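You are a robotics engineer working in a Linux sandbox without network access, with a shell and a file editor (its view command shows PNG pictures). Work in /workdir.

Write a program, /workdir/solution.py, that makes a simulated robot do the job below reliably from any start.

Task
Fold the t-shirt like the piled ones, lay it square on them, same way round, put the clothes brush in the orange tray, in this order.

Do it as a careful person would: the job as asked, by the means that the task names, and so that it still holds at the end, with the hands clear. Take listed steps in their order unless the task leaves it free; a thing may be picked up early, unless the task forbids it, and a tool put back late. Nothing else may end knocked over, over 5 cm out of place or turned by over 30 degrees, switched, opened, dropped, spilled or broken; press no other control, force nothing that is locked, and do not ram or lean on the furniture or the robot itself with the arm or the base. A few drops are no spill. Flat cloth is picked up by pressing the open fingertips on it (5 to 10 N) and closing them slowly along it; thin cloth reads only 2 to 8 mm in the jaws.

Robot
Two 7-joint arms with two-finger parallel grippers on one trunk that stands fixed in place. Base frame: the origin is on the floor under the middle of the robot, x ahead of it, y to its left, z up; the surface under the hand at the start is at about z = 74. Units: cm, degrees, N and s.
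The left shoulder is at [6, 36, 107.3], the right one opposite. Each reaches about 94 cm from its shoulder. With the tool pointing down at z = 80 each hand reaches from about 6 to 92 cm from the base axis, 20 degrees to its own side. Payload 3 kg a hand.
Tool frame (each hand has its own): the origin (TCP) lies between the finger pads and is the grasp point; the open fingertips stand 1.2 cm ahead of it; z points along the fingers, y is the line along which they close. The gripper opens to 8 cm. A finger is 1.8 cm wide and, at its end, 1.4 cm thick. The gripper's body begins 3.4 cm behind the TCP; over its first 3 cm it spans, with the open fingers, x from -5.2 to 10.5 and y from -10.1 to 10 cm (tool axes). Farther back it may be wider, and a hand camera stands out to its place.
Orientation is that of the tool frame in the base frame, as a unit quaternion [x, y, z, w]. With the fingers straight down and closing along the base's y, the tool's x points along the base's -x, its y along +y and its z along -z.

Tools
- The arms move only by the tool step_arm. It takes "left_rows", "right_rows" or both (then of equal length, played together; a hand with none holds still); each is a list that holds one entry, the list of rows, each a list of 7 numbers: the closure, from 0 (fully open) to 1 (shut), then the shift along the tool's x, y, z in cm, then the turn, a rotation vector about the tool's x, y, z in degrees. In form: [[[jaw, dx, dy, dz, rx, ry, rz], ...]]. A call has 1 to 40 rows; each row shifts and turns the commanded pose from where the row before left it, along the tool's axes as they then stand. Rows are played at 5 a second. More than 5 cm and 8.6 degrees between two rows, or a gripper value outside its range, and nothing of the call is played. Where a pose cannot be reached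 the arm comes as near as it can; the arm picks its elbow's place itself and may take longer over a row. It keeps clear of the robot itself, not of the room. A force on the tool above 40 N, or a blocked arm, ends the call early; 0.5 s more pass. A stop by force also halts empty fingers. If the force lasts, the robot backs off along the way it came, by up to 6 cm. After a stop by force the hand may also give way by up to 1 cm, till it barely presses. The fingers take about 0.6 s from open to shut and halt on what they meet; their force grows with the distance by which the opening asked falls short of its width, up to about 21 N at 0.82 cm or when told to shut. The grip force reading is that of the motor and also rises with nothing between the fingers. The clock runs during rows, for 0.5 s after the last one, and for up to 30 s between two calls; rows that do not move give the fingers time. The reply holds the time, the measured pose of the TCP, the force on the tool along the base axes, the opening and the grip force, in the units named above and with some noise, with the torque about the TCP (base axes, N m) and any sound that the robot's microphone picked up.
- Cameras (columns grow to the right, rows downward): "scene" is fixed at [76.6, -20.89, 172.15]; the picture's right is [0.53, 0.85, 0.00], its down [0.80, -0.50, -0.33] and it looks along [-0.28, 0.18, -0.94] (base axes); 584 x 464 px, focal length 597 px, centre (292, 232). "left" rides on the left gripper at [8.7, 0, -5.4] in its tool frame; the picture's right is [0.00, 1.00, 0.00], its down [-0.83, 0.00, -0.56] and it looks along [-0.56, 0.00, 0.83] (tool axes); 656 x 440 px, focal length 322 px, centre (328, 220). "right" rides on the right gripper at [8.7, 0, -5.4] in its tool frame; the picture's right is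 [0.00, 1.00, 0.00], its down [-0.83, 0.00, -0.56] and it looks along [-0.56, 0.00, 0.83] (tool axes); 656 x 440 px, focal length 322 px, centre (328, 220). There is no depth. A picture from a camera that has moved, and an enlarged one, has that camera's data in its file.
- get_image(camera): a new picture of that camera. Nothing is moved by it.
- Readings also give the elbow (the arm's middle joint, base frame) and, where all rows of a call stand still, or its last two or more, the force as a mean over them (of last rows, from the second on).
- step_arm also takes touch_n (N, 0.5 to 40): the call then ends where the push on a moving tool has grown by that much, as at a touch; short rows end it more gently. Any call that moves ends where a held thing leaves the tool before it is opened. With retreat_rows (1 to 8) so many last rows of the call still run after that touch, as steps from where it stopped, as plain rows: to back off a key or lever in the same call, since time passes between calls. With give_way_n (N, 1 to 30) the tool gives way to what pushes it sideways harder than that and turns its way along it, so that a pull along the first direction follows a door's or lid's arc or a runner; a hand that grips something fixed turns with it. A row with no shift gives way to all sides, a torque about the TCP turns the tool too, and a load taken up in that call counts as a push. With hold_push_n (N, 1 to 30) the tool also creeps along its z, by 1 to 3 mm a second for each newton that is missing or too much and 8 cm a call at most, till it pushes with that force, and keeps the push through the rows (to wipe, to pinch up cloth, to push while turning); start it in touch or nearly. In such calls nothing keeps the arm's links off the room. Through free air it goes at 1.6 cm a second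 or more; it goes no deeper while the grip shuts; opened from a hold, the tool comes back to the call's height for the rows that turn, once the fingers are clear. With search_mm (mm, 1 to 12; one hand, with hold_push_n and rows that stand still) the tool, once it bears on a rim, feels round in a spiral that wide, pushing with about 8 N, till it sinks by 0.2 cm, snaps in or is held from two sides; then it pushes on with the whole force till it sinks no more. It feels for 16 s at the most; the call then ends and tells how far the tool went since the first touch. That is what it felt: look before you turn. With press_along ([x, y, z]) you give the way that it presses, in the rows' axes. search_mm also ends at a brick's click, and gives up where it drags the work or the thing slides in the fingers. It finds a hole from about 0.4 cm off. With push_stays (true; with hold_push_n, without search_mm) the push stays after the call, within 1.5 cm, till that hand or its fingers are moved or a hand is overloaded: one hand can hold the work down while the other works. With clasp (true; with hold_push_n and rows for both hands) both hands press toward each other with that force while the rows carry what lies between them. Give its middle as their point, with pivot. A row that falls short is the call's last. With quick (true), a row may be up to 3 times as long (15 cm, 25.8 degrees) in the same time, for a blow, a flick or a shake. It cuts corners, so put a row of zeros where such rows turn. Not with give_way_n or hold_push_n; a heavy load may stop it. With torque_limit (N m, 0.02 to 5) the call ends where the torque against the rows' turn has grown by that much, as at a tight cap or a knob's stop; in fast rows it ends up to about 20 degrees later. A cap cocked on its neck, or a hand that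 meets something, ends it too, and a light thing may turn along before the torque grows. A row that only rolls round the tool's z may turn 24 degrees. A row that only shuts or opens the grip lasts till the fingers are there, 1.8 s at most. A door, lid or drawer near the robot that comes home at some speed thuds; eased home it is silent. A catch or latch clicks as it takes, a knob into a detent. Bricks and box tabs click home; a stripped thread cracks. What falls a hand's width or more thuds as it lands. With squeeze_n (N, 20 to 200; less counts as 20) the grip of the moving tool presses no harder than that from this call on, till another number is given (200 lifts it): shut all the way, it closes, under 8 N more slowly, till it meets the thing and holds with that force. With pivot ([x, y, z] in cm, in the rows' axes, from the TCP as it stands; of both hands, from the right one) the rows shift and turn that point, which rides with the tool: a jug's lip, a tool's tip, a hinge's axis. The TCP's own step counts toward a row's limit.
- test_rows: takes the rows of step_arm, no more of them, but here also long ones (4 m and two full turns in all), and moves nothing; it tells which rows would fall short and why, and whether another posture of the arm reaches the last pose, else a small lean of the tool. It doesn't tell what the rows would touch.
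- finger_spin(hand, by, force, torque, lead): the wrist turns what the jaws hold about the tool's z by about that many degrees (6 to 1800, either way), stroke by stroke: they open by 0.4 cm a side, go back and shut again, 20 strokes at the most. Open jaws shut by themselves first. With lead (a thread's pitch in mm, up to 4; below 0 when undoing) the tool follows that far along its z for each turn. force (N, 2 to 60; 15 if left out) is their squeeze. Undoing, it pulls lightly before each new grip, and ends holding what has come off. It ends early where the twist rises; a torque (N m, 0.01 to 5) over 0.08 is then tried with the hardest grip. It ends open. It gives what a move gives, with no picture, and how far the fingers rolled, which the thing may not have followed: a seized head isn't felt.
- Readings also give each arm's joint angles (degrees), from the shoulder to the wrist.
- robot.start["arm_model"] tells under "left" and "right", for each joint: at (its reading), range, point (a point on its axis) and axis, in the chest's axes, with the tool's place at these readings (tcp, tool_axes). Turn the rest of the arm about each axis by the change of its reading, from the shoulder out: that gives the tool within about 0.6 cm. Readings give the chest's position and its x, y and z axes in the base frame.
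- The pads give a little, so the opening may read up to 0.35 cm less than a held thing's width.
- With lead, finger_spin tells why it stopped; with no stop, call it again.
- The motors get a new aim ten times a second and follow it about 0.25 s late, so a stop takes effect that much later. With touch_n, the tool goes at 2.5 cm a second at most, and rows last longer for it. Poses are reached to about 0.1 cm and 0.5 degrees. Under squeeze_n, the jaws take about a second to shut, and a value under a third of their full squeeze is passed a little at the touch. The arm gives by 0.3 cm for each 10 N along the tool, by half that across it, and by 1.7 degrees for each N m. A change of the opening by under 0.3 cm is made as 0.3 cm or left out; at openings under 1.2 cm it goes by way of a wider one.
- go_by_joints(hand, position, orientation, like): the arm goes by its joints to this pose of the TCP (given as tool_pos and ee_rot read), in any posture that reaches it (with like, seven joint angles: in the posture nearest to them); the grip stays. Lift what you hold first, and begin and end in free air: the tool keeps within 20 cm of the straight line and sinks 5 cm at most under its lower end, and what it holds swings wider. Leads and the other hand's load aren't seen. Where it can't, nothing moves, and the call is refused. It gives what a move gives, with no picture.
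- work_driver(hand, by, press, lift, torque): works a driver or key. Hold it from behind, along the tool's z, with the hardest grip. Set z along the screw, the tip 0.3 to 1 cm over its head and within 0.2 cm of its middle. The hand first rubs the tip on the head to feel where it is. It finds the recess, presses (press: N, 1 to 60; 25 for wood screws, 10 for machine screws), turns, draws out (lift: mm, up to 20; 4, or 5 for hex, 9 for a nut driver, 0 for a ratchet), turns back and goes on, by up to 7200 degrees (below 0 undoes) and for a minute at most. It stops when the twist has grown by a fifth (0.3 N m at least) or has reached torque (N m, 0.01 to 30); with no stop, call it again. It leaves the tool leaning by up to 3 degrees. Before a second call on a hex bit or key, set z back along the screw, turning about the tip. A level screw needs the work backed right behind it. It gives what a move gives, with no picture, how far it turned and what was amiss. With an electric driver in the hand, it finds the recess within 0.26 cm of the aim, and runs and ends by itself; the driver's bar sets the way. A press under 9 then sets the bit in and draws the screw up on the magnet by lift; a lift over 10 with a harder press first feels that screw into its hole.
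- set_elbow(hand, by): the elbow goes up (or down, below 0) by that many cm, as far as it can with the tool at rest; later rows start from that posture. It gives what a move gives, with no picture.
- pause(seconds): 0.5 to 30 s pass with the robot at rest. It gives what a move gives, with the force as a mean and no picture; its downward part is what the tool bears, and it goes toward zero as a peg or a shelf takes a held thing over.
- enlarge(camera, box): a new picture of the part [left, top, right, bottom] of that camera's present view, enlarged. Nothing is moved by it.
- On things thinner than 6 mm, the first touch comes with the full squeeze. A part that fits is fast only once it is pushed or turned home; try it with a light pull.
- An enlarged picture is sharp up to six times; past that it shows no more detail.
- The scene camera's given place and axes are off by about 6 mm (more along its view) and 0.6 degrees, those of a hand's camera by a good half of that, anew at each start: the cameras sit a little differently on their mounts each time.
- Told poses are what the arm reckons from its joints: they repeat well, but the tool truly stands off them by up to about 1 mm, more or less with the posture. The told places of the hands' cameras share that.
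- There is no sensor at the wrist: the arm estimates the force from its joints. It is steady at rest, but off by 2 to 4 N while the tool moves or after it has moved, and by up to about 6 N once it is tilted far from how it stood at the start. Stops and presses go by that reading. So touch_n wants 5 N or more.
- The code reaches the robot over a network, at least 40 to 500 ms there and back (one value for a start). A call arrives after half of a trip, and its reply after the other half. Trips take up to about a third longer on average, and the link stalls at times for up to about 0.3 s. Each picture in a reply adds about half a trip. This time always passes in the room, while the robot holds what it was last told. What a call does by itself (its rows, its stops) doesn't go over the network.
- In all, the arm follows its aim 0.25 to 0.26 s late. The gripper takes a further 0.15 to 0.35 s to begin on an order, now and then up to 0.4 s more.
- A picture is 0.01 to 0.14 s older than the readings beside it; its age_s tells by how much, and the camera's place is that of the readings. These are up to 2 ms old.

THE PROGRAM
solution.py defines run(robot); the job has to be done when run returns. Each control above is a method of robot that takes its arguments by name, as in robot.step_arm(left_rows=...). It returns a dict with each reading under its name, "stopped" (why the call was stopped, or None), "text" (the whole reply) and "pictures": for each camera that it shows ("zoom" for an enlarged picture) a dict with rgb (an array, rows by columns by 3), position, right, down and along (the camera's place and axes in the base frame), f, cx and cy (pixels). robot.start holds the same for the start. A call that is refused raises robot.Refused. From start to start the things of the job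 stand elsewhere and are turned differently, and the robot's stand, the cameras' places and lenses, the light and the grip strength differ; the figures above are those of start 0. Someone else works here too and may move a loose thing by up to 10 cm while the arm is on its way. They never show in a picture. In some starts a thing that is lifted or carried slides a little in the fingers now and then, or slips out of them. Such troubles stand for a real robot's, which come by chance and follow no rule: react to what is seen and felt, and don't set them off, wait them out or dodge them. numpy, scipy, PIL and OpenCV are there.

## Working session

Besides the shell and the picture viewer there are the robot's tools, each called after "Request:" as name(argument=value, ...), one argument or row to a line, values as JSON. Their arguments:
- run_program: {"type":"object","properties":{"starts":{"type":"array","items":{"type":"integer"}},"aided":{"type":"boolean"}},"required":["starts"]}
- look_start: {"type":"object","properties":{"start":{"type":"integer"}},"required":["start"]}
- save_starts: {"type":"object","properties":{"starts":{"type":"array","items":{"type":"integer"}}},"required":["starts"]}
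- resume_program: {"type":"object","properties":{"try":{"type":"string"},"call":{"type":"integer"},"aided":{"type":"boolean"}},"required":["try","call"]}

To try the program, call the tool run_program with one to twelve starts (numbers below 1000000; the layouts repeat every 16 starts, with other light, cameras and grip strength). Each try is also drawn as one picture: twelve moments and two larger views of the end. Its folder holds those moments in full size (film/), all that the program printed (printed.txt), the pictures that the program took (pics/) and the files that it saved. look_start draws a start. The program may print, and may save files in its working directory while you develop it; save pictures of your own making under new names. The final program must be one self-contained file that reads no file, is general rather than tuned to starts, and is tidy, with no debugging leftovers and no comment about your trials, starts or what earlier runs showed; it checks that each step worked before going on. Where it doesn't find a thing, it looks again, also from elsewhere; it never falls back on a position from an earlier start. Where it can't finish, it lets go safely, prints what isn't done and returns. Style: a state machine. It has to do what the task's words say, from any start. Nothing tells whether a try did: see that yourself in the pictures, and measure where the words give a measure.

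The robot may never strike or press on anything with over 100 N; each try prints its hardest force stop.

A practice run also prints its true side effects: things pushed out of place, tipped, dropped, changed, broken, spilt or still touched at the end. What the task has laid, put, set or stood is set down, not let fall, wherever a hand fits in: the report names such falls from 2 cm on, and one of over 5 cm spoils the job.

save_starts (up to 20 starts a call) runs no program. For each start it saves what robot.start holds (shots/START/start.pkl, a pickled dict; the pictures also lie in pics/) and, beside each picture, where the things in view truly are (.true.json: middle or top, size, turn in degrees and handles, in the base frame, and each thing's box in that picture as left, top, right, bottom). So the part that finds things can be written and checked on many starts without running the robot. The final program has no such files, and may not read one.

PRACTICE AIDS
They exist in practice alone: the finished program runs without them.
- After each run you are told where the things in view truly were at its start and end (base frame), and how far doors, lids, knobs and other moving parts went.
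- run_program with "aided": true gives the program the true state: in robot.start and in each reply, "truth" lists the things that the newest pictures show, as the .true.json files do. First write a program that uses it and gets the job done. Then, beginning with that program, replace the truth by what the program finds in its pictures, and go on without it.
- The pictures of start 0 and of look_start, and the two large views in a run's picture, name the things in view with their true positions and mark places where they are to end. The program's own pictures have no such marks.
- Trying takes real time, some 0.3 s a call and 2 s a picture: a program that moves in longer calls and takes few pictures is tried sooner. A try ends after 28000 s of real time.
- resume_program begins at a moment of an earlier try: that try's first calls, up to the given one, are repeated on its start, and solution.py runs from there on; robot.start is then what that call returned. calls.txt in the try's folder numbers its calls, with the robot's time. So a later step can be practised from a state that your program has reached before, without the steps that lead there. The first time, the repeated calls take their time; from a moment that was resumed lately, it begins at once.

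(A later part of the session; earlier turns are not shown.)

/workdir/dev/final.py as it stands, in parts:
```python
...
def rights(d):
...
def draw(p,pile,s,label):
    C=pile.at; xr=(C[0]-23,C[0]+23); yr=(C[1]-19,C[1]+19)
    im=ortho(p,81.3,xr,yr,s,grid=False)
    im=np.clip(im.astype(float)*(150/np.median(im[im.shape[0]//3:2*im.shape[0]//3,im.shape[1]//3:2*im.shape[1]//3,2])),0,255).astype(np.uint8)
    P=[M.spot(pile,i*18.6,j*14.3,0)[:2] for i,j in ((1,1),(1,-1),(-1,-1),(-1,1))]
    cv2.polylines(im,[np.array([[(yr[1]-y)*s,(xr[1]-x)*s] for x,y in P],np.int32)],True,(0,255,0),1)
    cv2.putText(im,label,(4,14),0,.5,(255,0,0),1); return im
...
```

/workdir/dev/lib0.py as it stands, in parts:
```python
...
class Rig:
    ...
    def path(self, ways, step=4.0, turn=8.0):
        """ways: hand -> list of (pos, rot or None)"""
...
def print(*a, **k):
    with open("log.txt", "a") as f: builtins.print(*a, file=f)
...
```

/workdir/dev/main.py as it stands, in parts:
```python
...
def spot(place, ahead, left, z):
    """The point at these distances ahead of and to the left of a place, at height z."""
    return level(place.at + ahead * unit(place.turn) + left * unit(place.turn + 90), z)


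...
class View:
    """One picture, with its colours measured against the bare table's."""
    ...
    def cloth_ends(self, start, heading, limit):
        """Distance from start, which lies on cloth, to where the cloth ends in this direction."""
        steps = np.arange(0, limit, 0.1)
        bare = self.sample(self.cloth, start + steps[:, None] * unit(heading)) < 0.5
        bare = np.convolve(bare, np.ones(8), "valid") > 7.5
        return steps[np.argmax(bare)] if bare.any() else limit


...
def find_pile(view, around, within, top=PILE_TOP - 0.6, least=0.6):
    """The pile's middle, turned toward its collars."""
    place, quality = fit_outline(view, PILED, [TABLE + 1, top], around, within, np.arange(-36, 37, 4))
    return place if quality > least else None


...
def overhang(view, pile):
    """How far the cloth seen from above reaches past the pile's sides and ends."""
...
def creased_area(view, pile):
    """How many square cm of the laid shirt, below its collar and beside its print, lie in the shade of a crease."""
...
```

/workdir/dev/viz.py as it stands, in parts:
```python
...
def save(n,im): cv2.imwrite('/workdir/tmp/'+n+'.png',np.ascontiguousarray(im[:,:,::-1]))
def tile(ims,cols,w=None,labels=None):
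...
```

```bash
cd /workdir/dev; python3 final.py 96 back >/dev/null; cp ../tmp/a.png ../tmp/final96.png
```

```text
(no output)
```

View /workdir/tmp/final96.png

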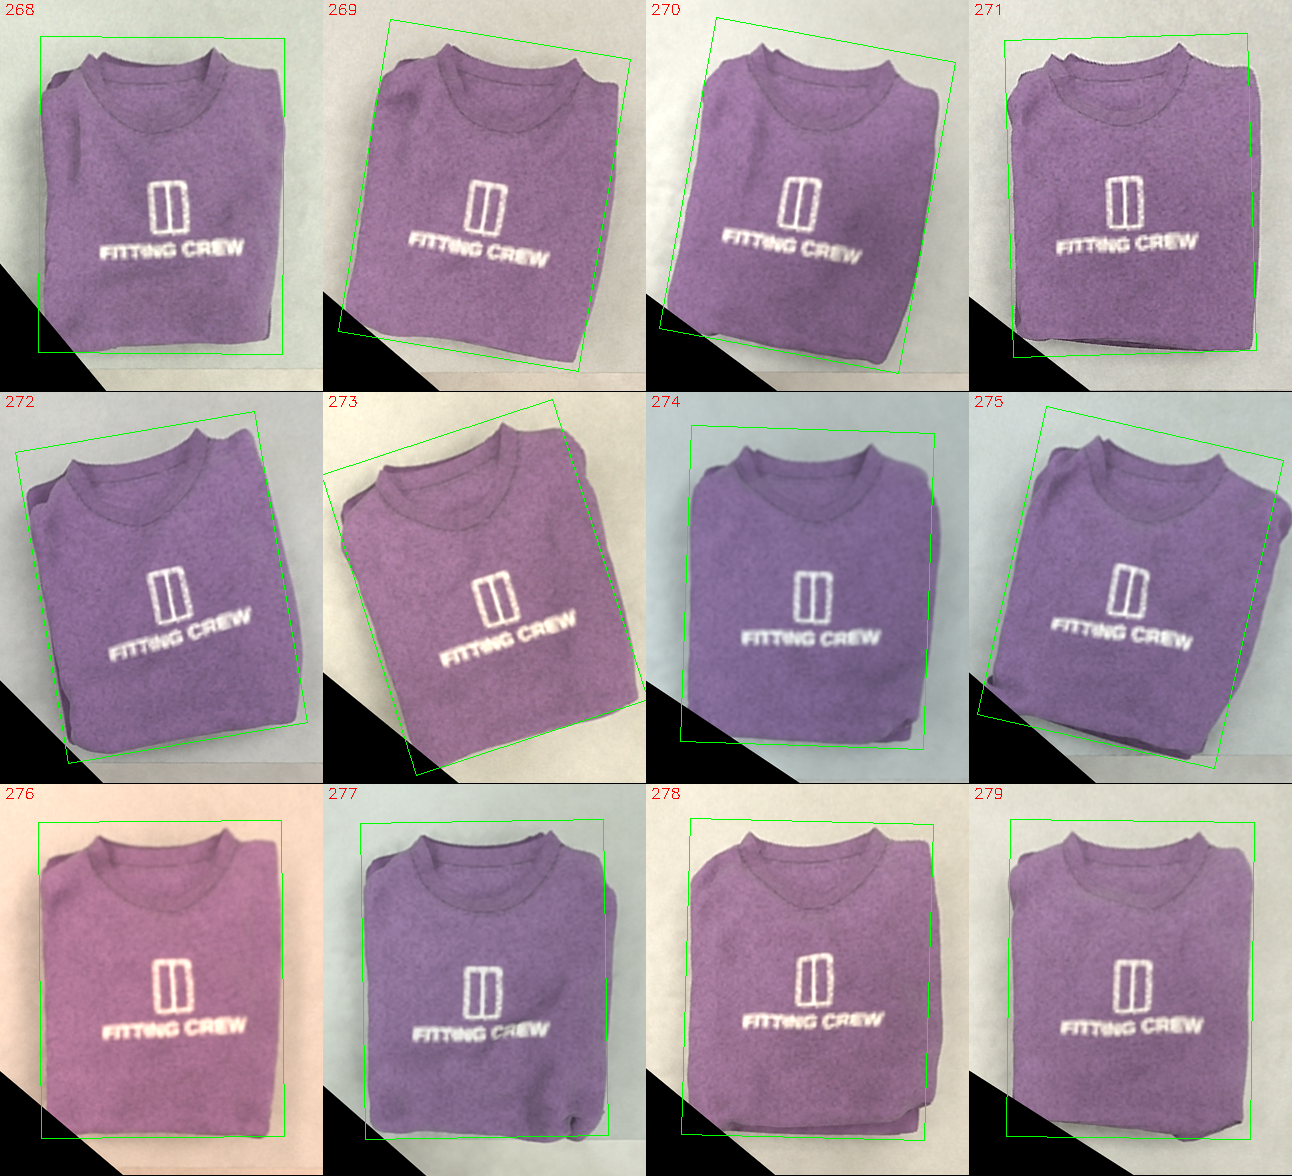

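View /workdir/runs/096_start277/film.png

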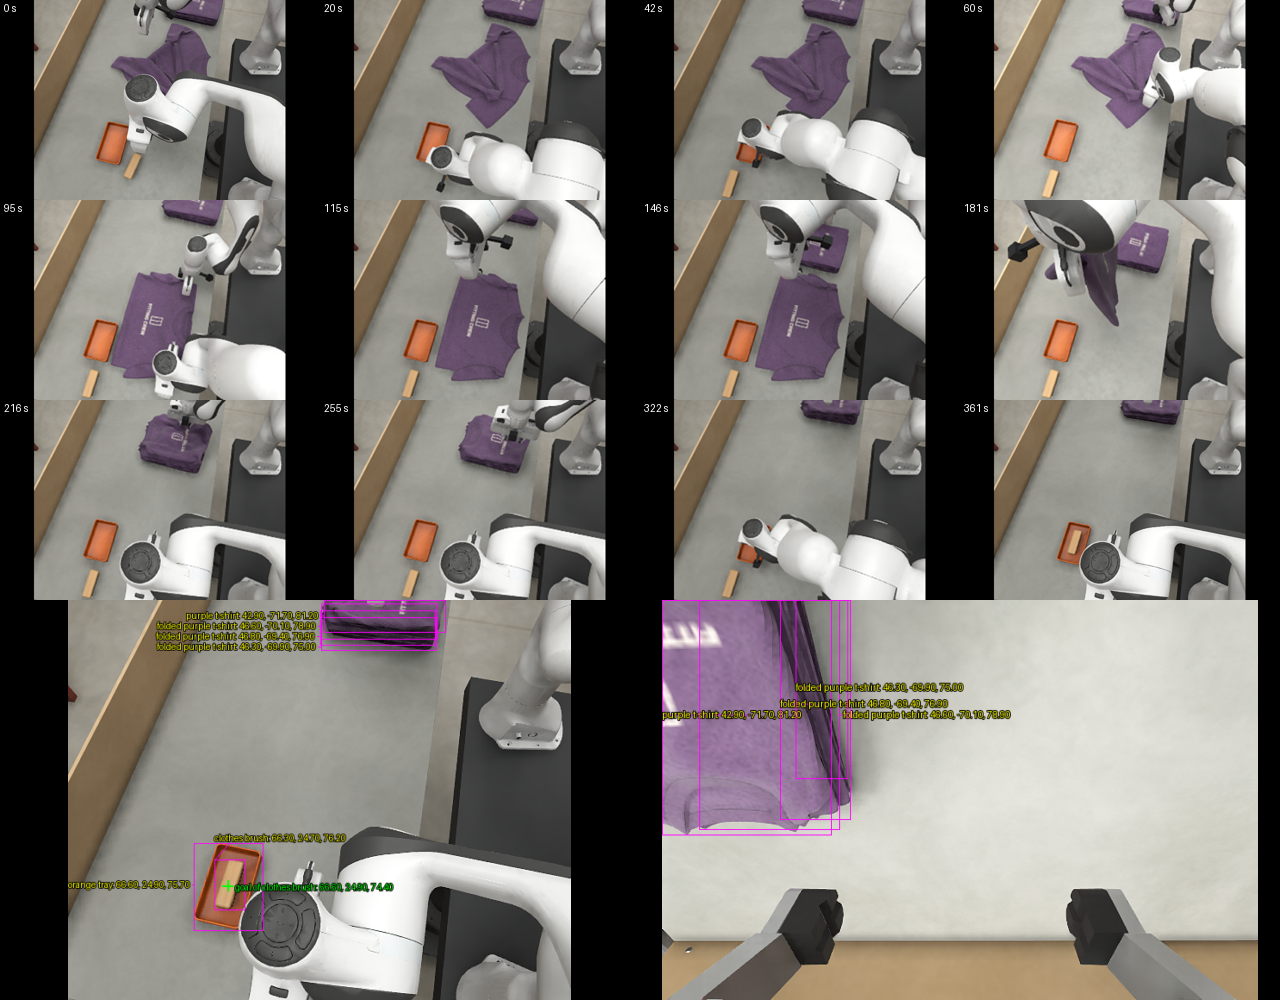

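```bash
cd /workdir/dev; cat > /tmp/m.py <<'EOF'
import sys; sys.path.insert(0,'/workdir/dev')
from final import *
ims=[]
for s in (275,277,273,278):
    d=f'/workdir/runs/096_start{s}'
    a,b,c=map(load,rights(d))
    pile=M.find_pile(M.View(a),np.array([53,-37,0]),14); v=M.View(b); pt=pile.turn
    al=np.arange(-15,15.1,1)
    ri=[11+v.cloth_ends(M.spot(pile,x,-11,81.3),pt-90,10) for x in al]
    print(s,'right edge',np.round(ri,1).tolist(),'overhang',round(M.overhang(v,pile),2),'creased',round(M.creased_area(v,pile),1))
    ims.append(draw(b,pile,12,str(s)))
save('a',tile(ims,4))
EOF
python3 /tmp/m.py
for s in 269 273; do echo == $s; grep -n -i "stop\|force" /workdir/runs/096_start$s/calls.txt | cut -c1-220 | head; cat /workdir/runs/096_start$s/printed.txt | head; done
for s in $(seq 268 279); do echo $s $(grep -c -i "left the tool\|leaves\|slip\|thud" /workdir/runs/096_start$s/calls.txt) $(wc -l < /workdir/runs/096_start$s/calls.txt); done; head -5 /workdir/runs/096_start269/calls.txt
```

```text
275 right edge [13.1, 13.1, 13.4, 13.7, 14.0, 14.4, 14.7, 14.8, 15.0, 15.1, 15.2, 15.2, 15.3, 15.3, 15.3, 15.3, 15.2, 15.3, 15.3, 15.3, 15.2, 15.2, 15.2, 15.1, 15.1, 15.6, 15.8, 15.7, 15.1, 13.7, 11.0] overhang 1.4 creased 0.0
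277 right edge [13.8, 13.9, 14.0, 14.1, 14.2, 14.1, 14.1, 14.2, 14.4, 14.5, 14.6, 14.7, 14.8, 14.9, 14.9, 14.9, 15.0, 15.1, 15.1, 15.2, 15.4, 15.5, 15.6, 15.6, 15.4, 14.7, 14.1, 14.0, 13.6, 12.1, 11.0] overhang 1.3 creased 0.2
273 right edge [13.6, 13.9, 14.1, 14.2, 14.3, 14.4, 14.5, 14.5, 14.6, 14.6, 14.7, 14.7, 14.7, 14.7, 14.7, 14.7, 14.8, 14.9, 15.0, 15.0, 15.0, 15.1, 15.1, 14.8, 14.7, 15.0, 15.2, 15.2, 14.7, 14.3, 13.3] overhang 0.8 creased 0.0
278 right edge [13.2, 14.0, 14.4, 14.6, 14.7, 14.8, 14.9, 15.1, 15.2, 15.3, 15.3, 15.3, 15.2, 15.2, 15.2, 15.2, 15.2, 15.1, 15.0, 15.0, 15.0, 14.9, 14.8, 14.8, 14.6, 14.4, 14.2, 14.1, 13.9, 13.7, 13.6] overhang 1.0 creased 0.8
== 269
The job is done.
== 273
The job is done.
268 0 163
269 0 201
270 0 165
271 0 171
272 0 175
273 0 173
274 0 180
275 0 165
276 0 165
277 0 165
278 0 163
279 0 174
1 1.4 s go_by_joints
2 2.8 s go_by_joints
3 4.3 s step_arm
4 4.4 s get_image
5 4.8 s get_image
```

View /workdir/tmp/a.png

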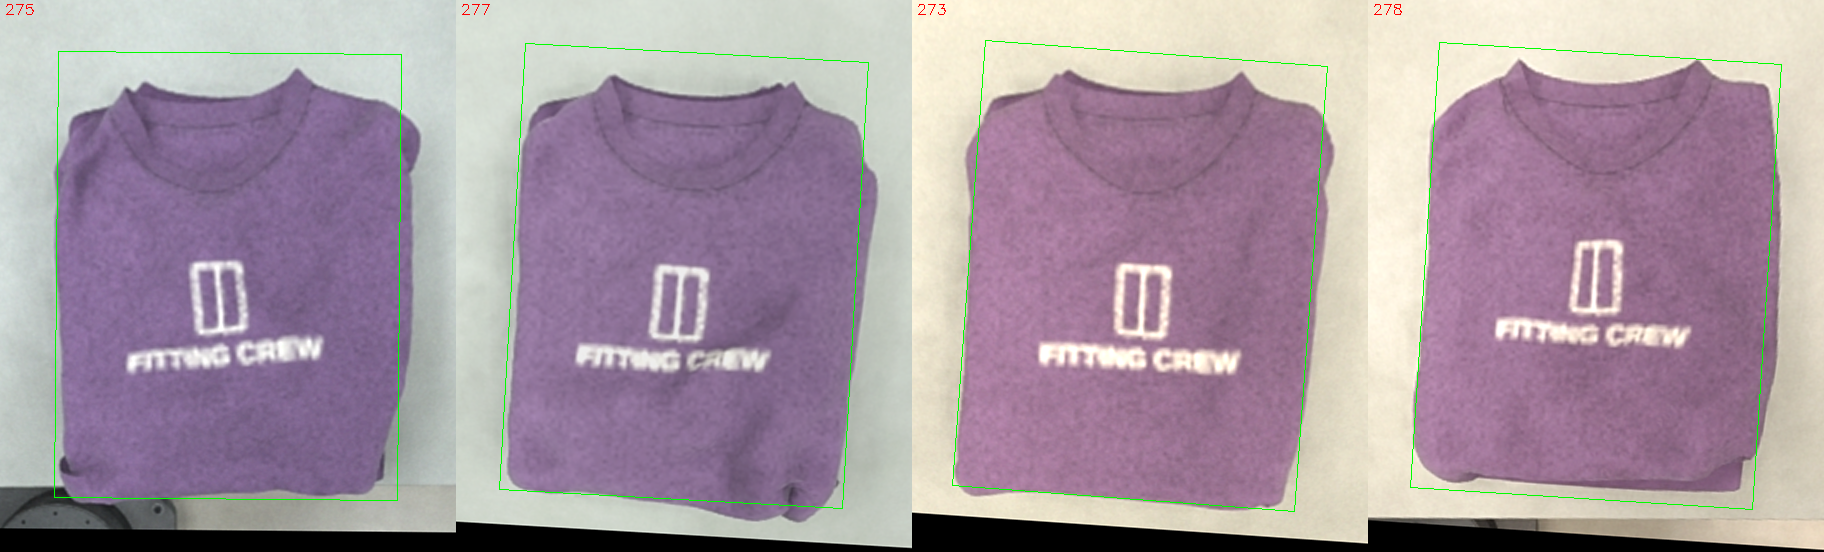

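View /workdir/runs/096_start269/film.png

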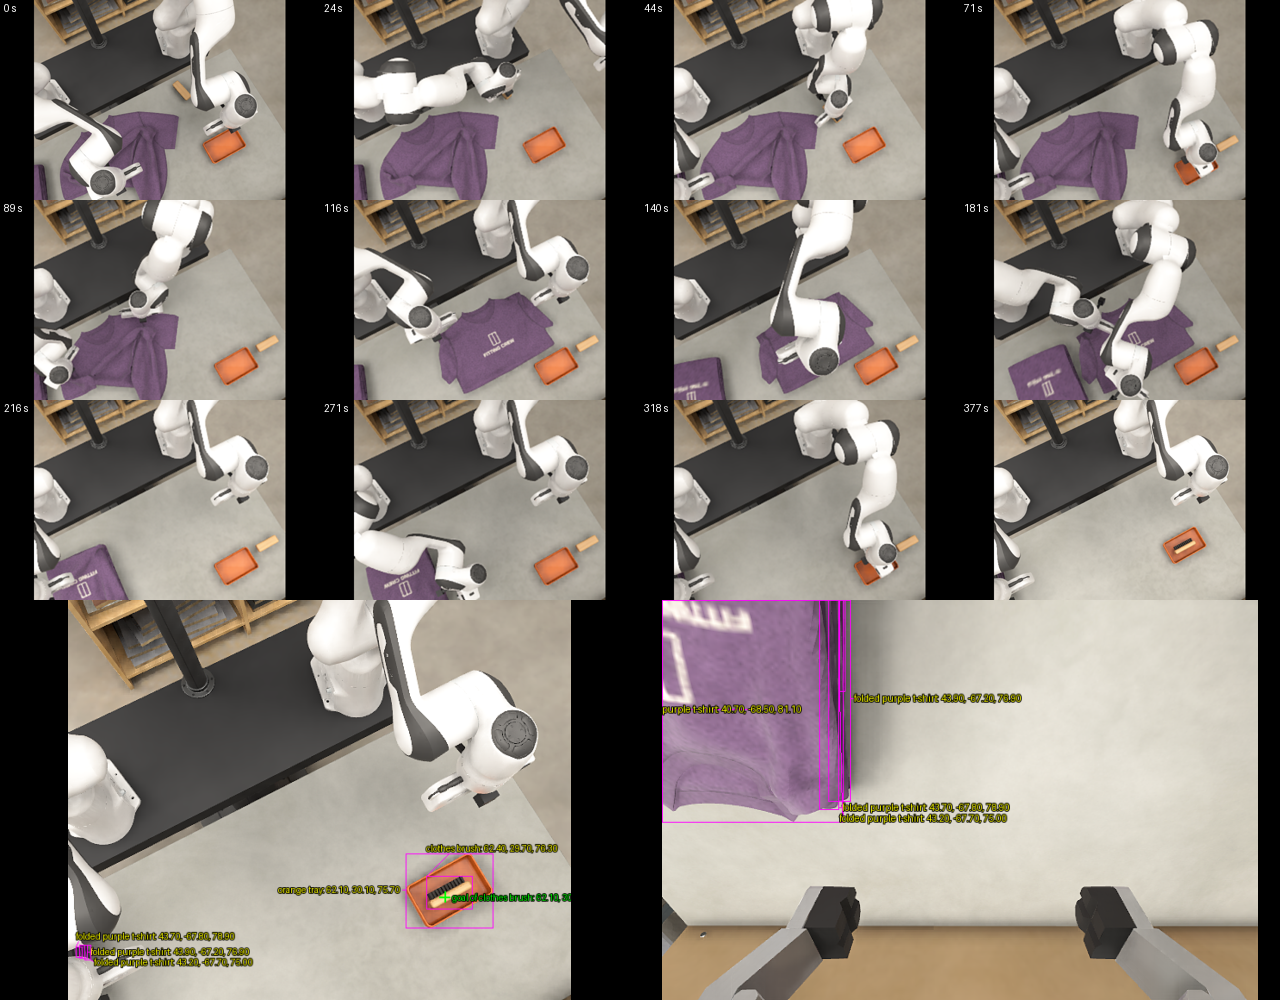

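```bash
cd /workdir/runs/096_start269; tail -52 calls.txt | tr '\n' ';'; echo; ls pics/*.png | tr '\n' ' '; echo; ls; python3 - <<'EOF'
import glob,cv2,numpy as np
fs=sorted(glob.glob('/workdir/runs/096_start269/pics/*.png'))[-16:]
ims=[]
for f in fs:
    im=cv2.resize(cv2.imread(f),(400,270)); cv2.putText(im,f.split('/')[-1],(4,16),0,.6,(0,0,255),2); ims.append(im)
cv2.imwrite('/workdir/tmp/b269.png',np.vstack([np.hstack(ims[i:i+4]) for i in range(0,16,4)]))
EOF
grep -n "brush" /workdir/solution.py | sed -n 1,80p
```

```text
150 301.4 s step_arm;151 302.4 s step_arm;152 304.6 s go_by_joints;153 307.0 s step_arm;154 307.2 s get_image;155 310.4 s go_by_joints;156 312.3 s step_arm;157 312.4 s get_image;158 316.1 s step_arm;159 318.0 s step_arm;160 319.3 s step_arm;161 321.5 s step_arm;162 322.8 s step_arm;163 324.4 s step_arm;164 327.2 s step_arm;165 327.4 s get_image;166 328.5 s step_arm;167 328.7 s get_image;168 330.3 s step_arm;169 330.4 s get_image;170 334.0 s step_arm;171 334.1 s get_image;172 335.3 s step_arm;173 337.9 s step_arm;174 339.6 s step_arm;175 339.8 s get_image;176 341.2 s step_arm;177 342.8 s step_arm;178 344.2 s step_arm;179 347.1 s step_arm;180 347.2 s get_image;181 349.0 s step_arm;182 349.2 s get_image;183 351.5 s step_arm;184 351.6 s get_image;185 356.0 s step_arm;186 356.1 s get_image;187 357.3 s step_arm;188 359.9 s step_arm;189 361.4 s step_arm;190 361.5 s get_image;191 362.6 s step_arm;192 362.8 s get_image;193 364.9 s step_arm;194 365.0 s get_image;195 367.5 s step_arm;196 368.8 s step_arm;197 370.4 s step_arm;198 373.2 s step_arm;199 373.4 s get_image;200 376.1 s go_by_joints;201 376.9 s go_by_joints;
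pics/000_left.png pics/000_right.png pics/000_scene.png pics/004_right.png pics/005_right.png pics/008_left.png pics/010_left.png pics/012_left.png pics/017_right.png pics/022_right.png pics/025_right.png pics/027_right.png pics/035_left.png pics/037_left.png pics/042_left.png pics/044_left.png pics/047_left.png pics/053_left.png pics/055_left.png pics/066_left.png pics/069_right.png pics/072_left.png pics/073_right.png pics/085_left.png pics/086_right.png pics/094_left.png pics/097_right.png pics/108_right.png pics/119_right.png pics/123_left.png pics/124_left.png pics/148_right.png pics/161_right.png pics/165_right.png pics/167_right.png pics/178_right.png pics/188_right.png pics/191_left.png pics/200_left.png pics/202_left.png pics/204_left.png pics/206_left.png pics/211_left.png pics/216_left.png pics/218_left.png pics/220_left.png pics/223_left.png pics/227_left.png pics/229_left.png pics/231_left.png pics/236_left.png 
calls.txt
film
film.png
pics
printed.txt
solution.py
1:"""Fold the t-shirt, lay it square on the pile, then put the clothes brush in the tray.
72:FOLD, STOW = "fold the t-shirt neatly and lay it square on the pile", "put the brush in the tray"
304:def find_brush(view, foot=TABLE):
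305:    """The brush with its wooden back up, or else rolled over."""
316:    """Whether half of the gripped brush juts out from the grasp point in this direction."""
323:    """Whether the held brush covers the same part of two pictures from the hand that holds it."""
522:        self.collar = self.landing = self.half = self.brush = self.parking = None
533:                if self.visits[name] > (14 if state in (self.clear_brush, self.stow_brush, self.check_brush) else 8):
578:        """Find the shirt and the tray, and choose where to fold the one and to park the brush."""
587:        self.owe(STOW, self.stow_brush)
588:        return self.clear_brush
597:    def locate_brush(self):
598:        around = LEFT_PART if self.brush is None else self.brush.at
599:        self.brush = self.arms.search("left", "brush", find_brush, level(around, TABLE))
601:    def clear_brush(self):
602:        """The shirt is folded where the brush lies, so the brush waits beside the tray."""
603:        self.locate_brush()
604:        if apart(self.brush.at, self.parking.at) < 4:
606:        round_the_tray = level([min(self.brush.at[0], self.tray.at[0] - 14), self.parking.at[1]], 0)
607:        self.carry_brush(self.parking, via=round_the_tray)
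608:        return self.clear_brush
630:        """Take the tray by its near wall, or by an end if the brush is in the way, and slide it to the goal."""
640:            return min(5, *(apart(wall, spot(self.brush, along, 0, 0)) for along in (-3.6, 0, 3.6)))
652:        """Whether a brush at this point, lying along the tray, comes within the margin of it or over it."""
655:    # -- the brush
657:    def carry_brush(self, goal, via=None):
658:        """Set the brush down at the goal. From too near for the left arm, the right one brings it part way."""
660:        if arm_span("left", level(self.brush.at, TABLE + 2.2), tool(0)) < SPAN_MIN:
661:            hand, goal, via = "right", Place(level([44, self.brush.at[1]], 0), self.brush.turn), None
664:        if self.pick_brush(hand):
665:            steady = self.move_brush(hand, goal, via)
666:            if not steady and self.holds_brush(hand) and self.over_tray(arms.at(hand), 0):
668:            if self.holds_brush(hand):
671:            self.brush = Place(level(arms.at(hand), 0), goal.turn)
677:    def brush_ends(self):
678:        return [spot(self.brush, end * BRUSH_SIZE[0] / 2, 0, 0) for end in (1, -1)]
680:    def brush_on_tray(self):
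681:        """Whether the brush is in the tray or on its rim, where it may be lying aslant."""
682:        return any(covers(self.tray, TRAY_SIZE, point, 0.8) for point in (self.brush.at, *self.brush_ends()))
684:    def brush_beside_tray(self):
685:        """Whether the brush lies outside the tray, too close to it for a finger to go between."""
686:        fingers = [spot(self.brush, 0, across, 0) for across in (-4.1, 4.1)]
687:        return (not covers(self.tray, TRAY_SIZE, self.brush.at)
690:    def pick_brush(self, hand):
691:        """Look once more from close above, in case the brush has been moved, and grip it across its middle."""
695:            middle = bearing_of(self.brush.at - SHOULDER[hand]) + (-15 if hand == "left" else 0)
696:            turn = tool(middle + wrap(self.brush.turn - middle, 180))
697:            arms.must_move(**{hand: [within_reach(hand, level(self.brush.at, z), turn) for z in (98, TABLE + 12)]})
698:            seen = find_brush(arms.picture(hand))
699:            if seen is None and self.brush_on_tray():
703:            still = matches(seen, self.brush, 1.5, 6)
704:            self.brush = seen
707:        if hand == "left" and arm_span(hand, level(self.brush.at, TABLE + 2.2), turn) < SPAN_MIN - 1:
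709:        if self.brush_beside_tray():
711:            away = math.copysign(7.5, (self.tray.at - self.brush.at) @ across) * across
715:        arms.move(**{hand: [within_reach(hand, level(self.brush.at, TABLE + 7), turn)]})
716:        down = arms.move(2, touch=9, **{hand: [within_reach(hand, level(self.brush.at, TABLE + 2.2), turn)]})
717:        if down or self.brush_on_tray():
719:        return self.holds_brush(hand)
721:    def holds_brush(self, hand):
722:        """Whether the jaws hold the brush, by its back or by the narrower bristles."""
725:    def move_brush(self, hand, goal, via):
726:        """Carry the brush low to above the goal. Tells whether it sat in the middle of the jaws all the way."""
730:        if not centred(gripped, start, yaw + 180) and not self.brush_on_tray():
742:            if not arms.move(3.5, **{hand: leg}) or not self.holds_brush(hand):
748:    def stow_brush(self):
750:        self.locate_brush()
751:        self.carry_brush(self.tray)
752:        return self.check_brush
754:    def check_brush(self):
755:        """See that both ends of the brush are inside the tray, and that the tray is in its place."""
757:        tray, brush = find_tray(view), find_brush(view, TABLE + 0.4)
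758:        if tray is None or brush is None:
759:            return self.stow_brush
760:        self.brush = brush
761:        if not all(covers(tray, TRAY_SIZE, end) for end in self.brush_ends()):
762:            return self.stow_brush
```

View /workdir/tmp/b269.png

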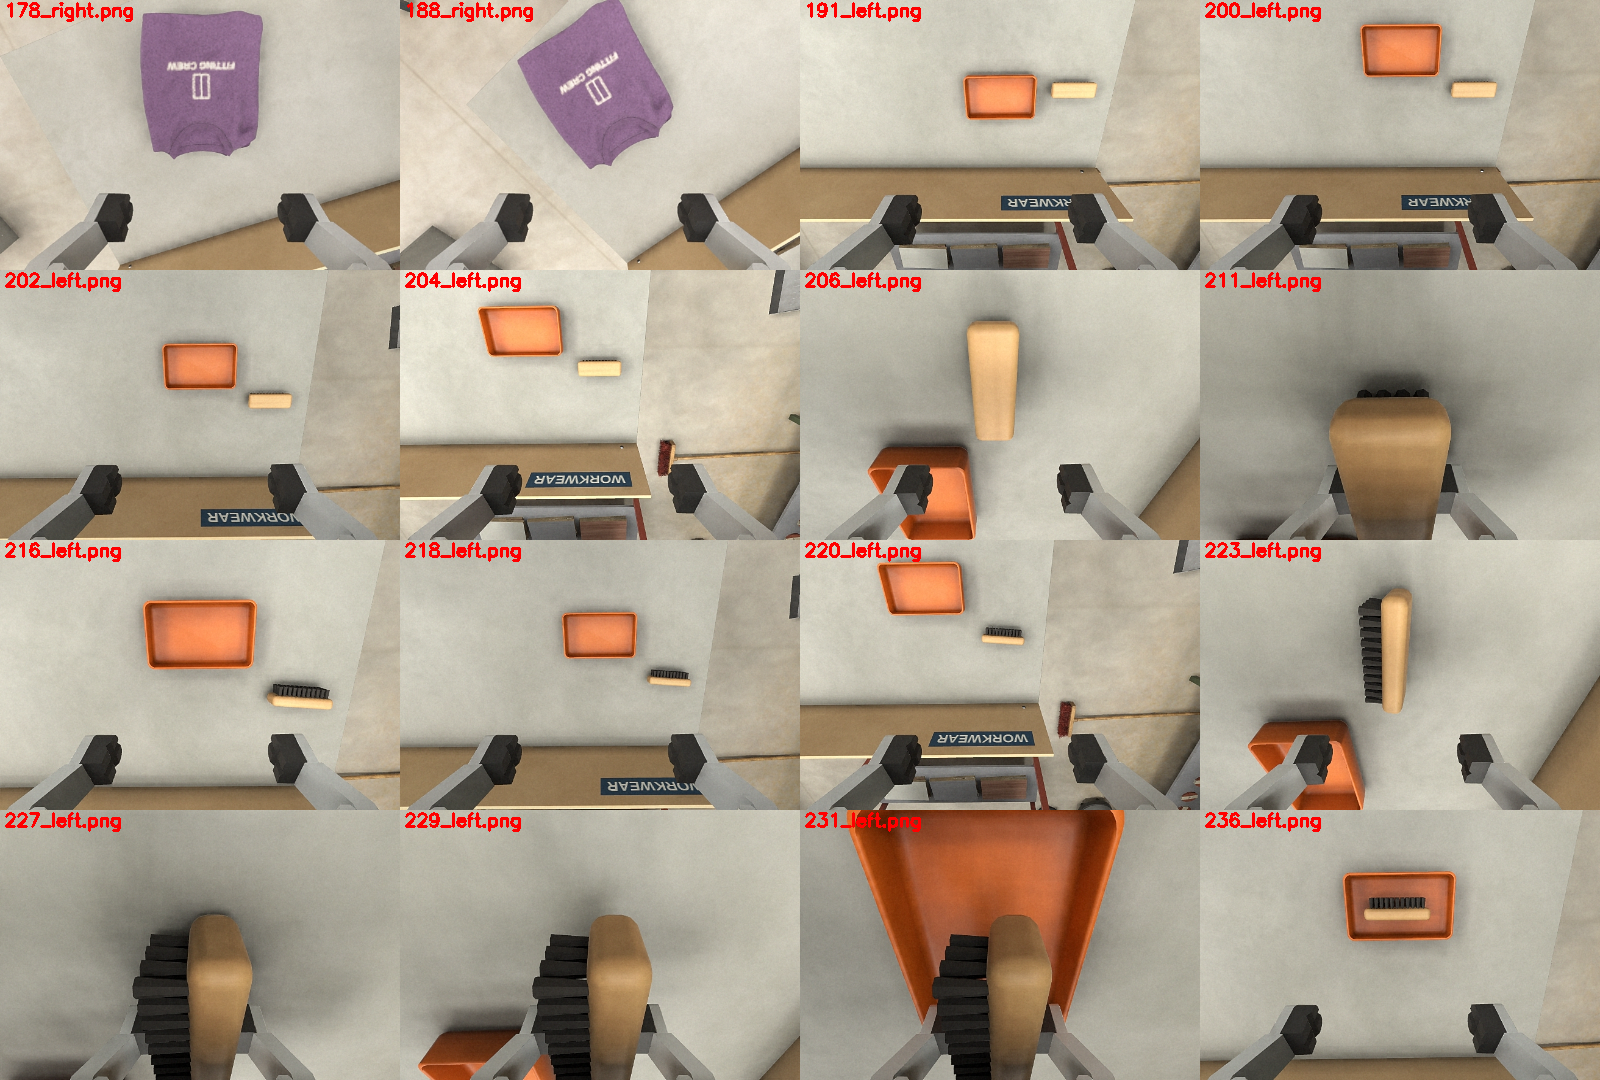

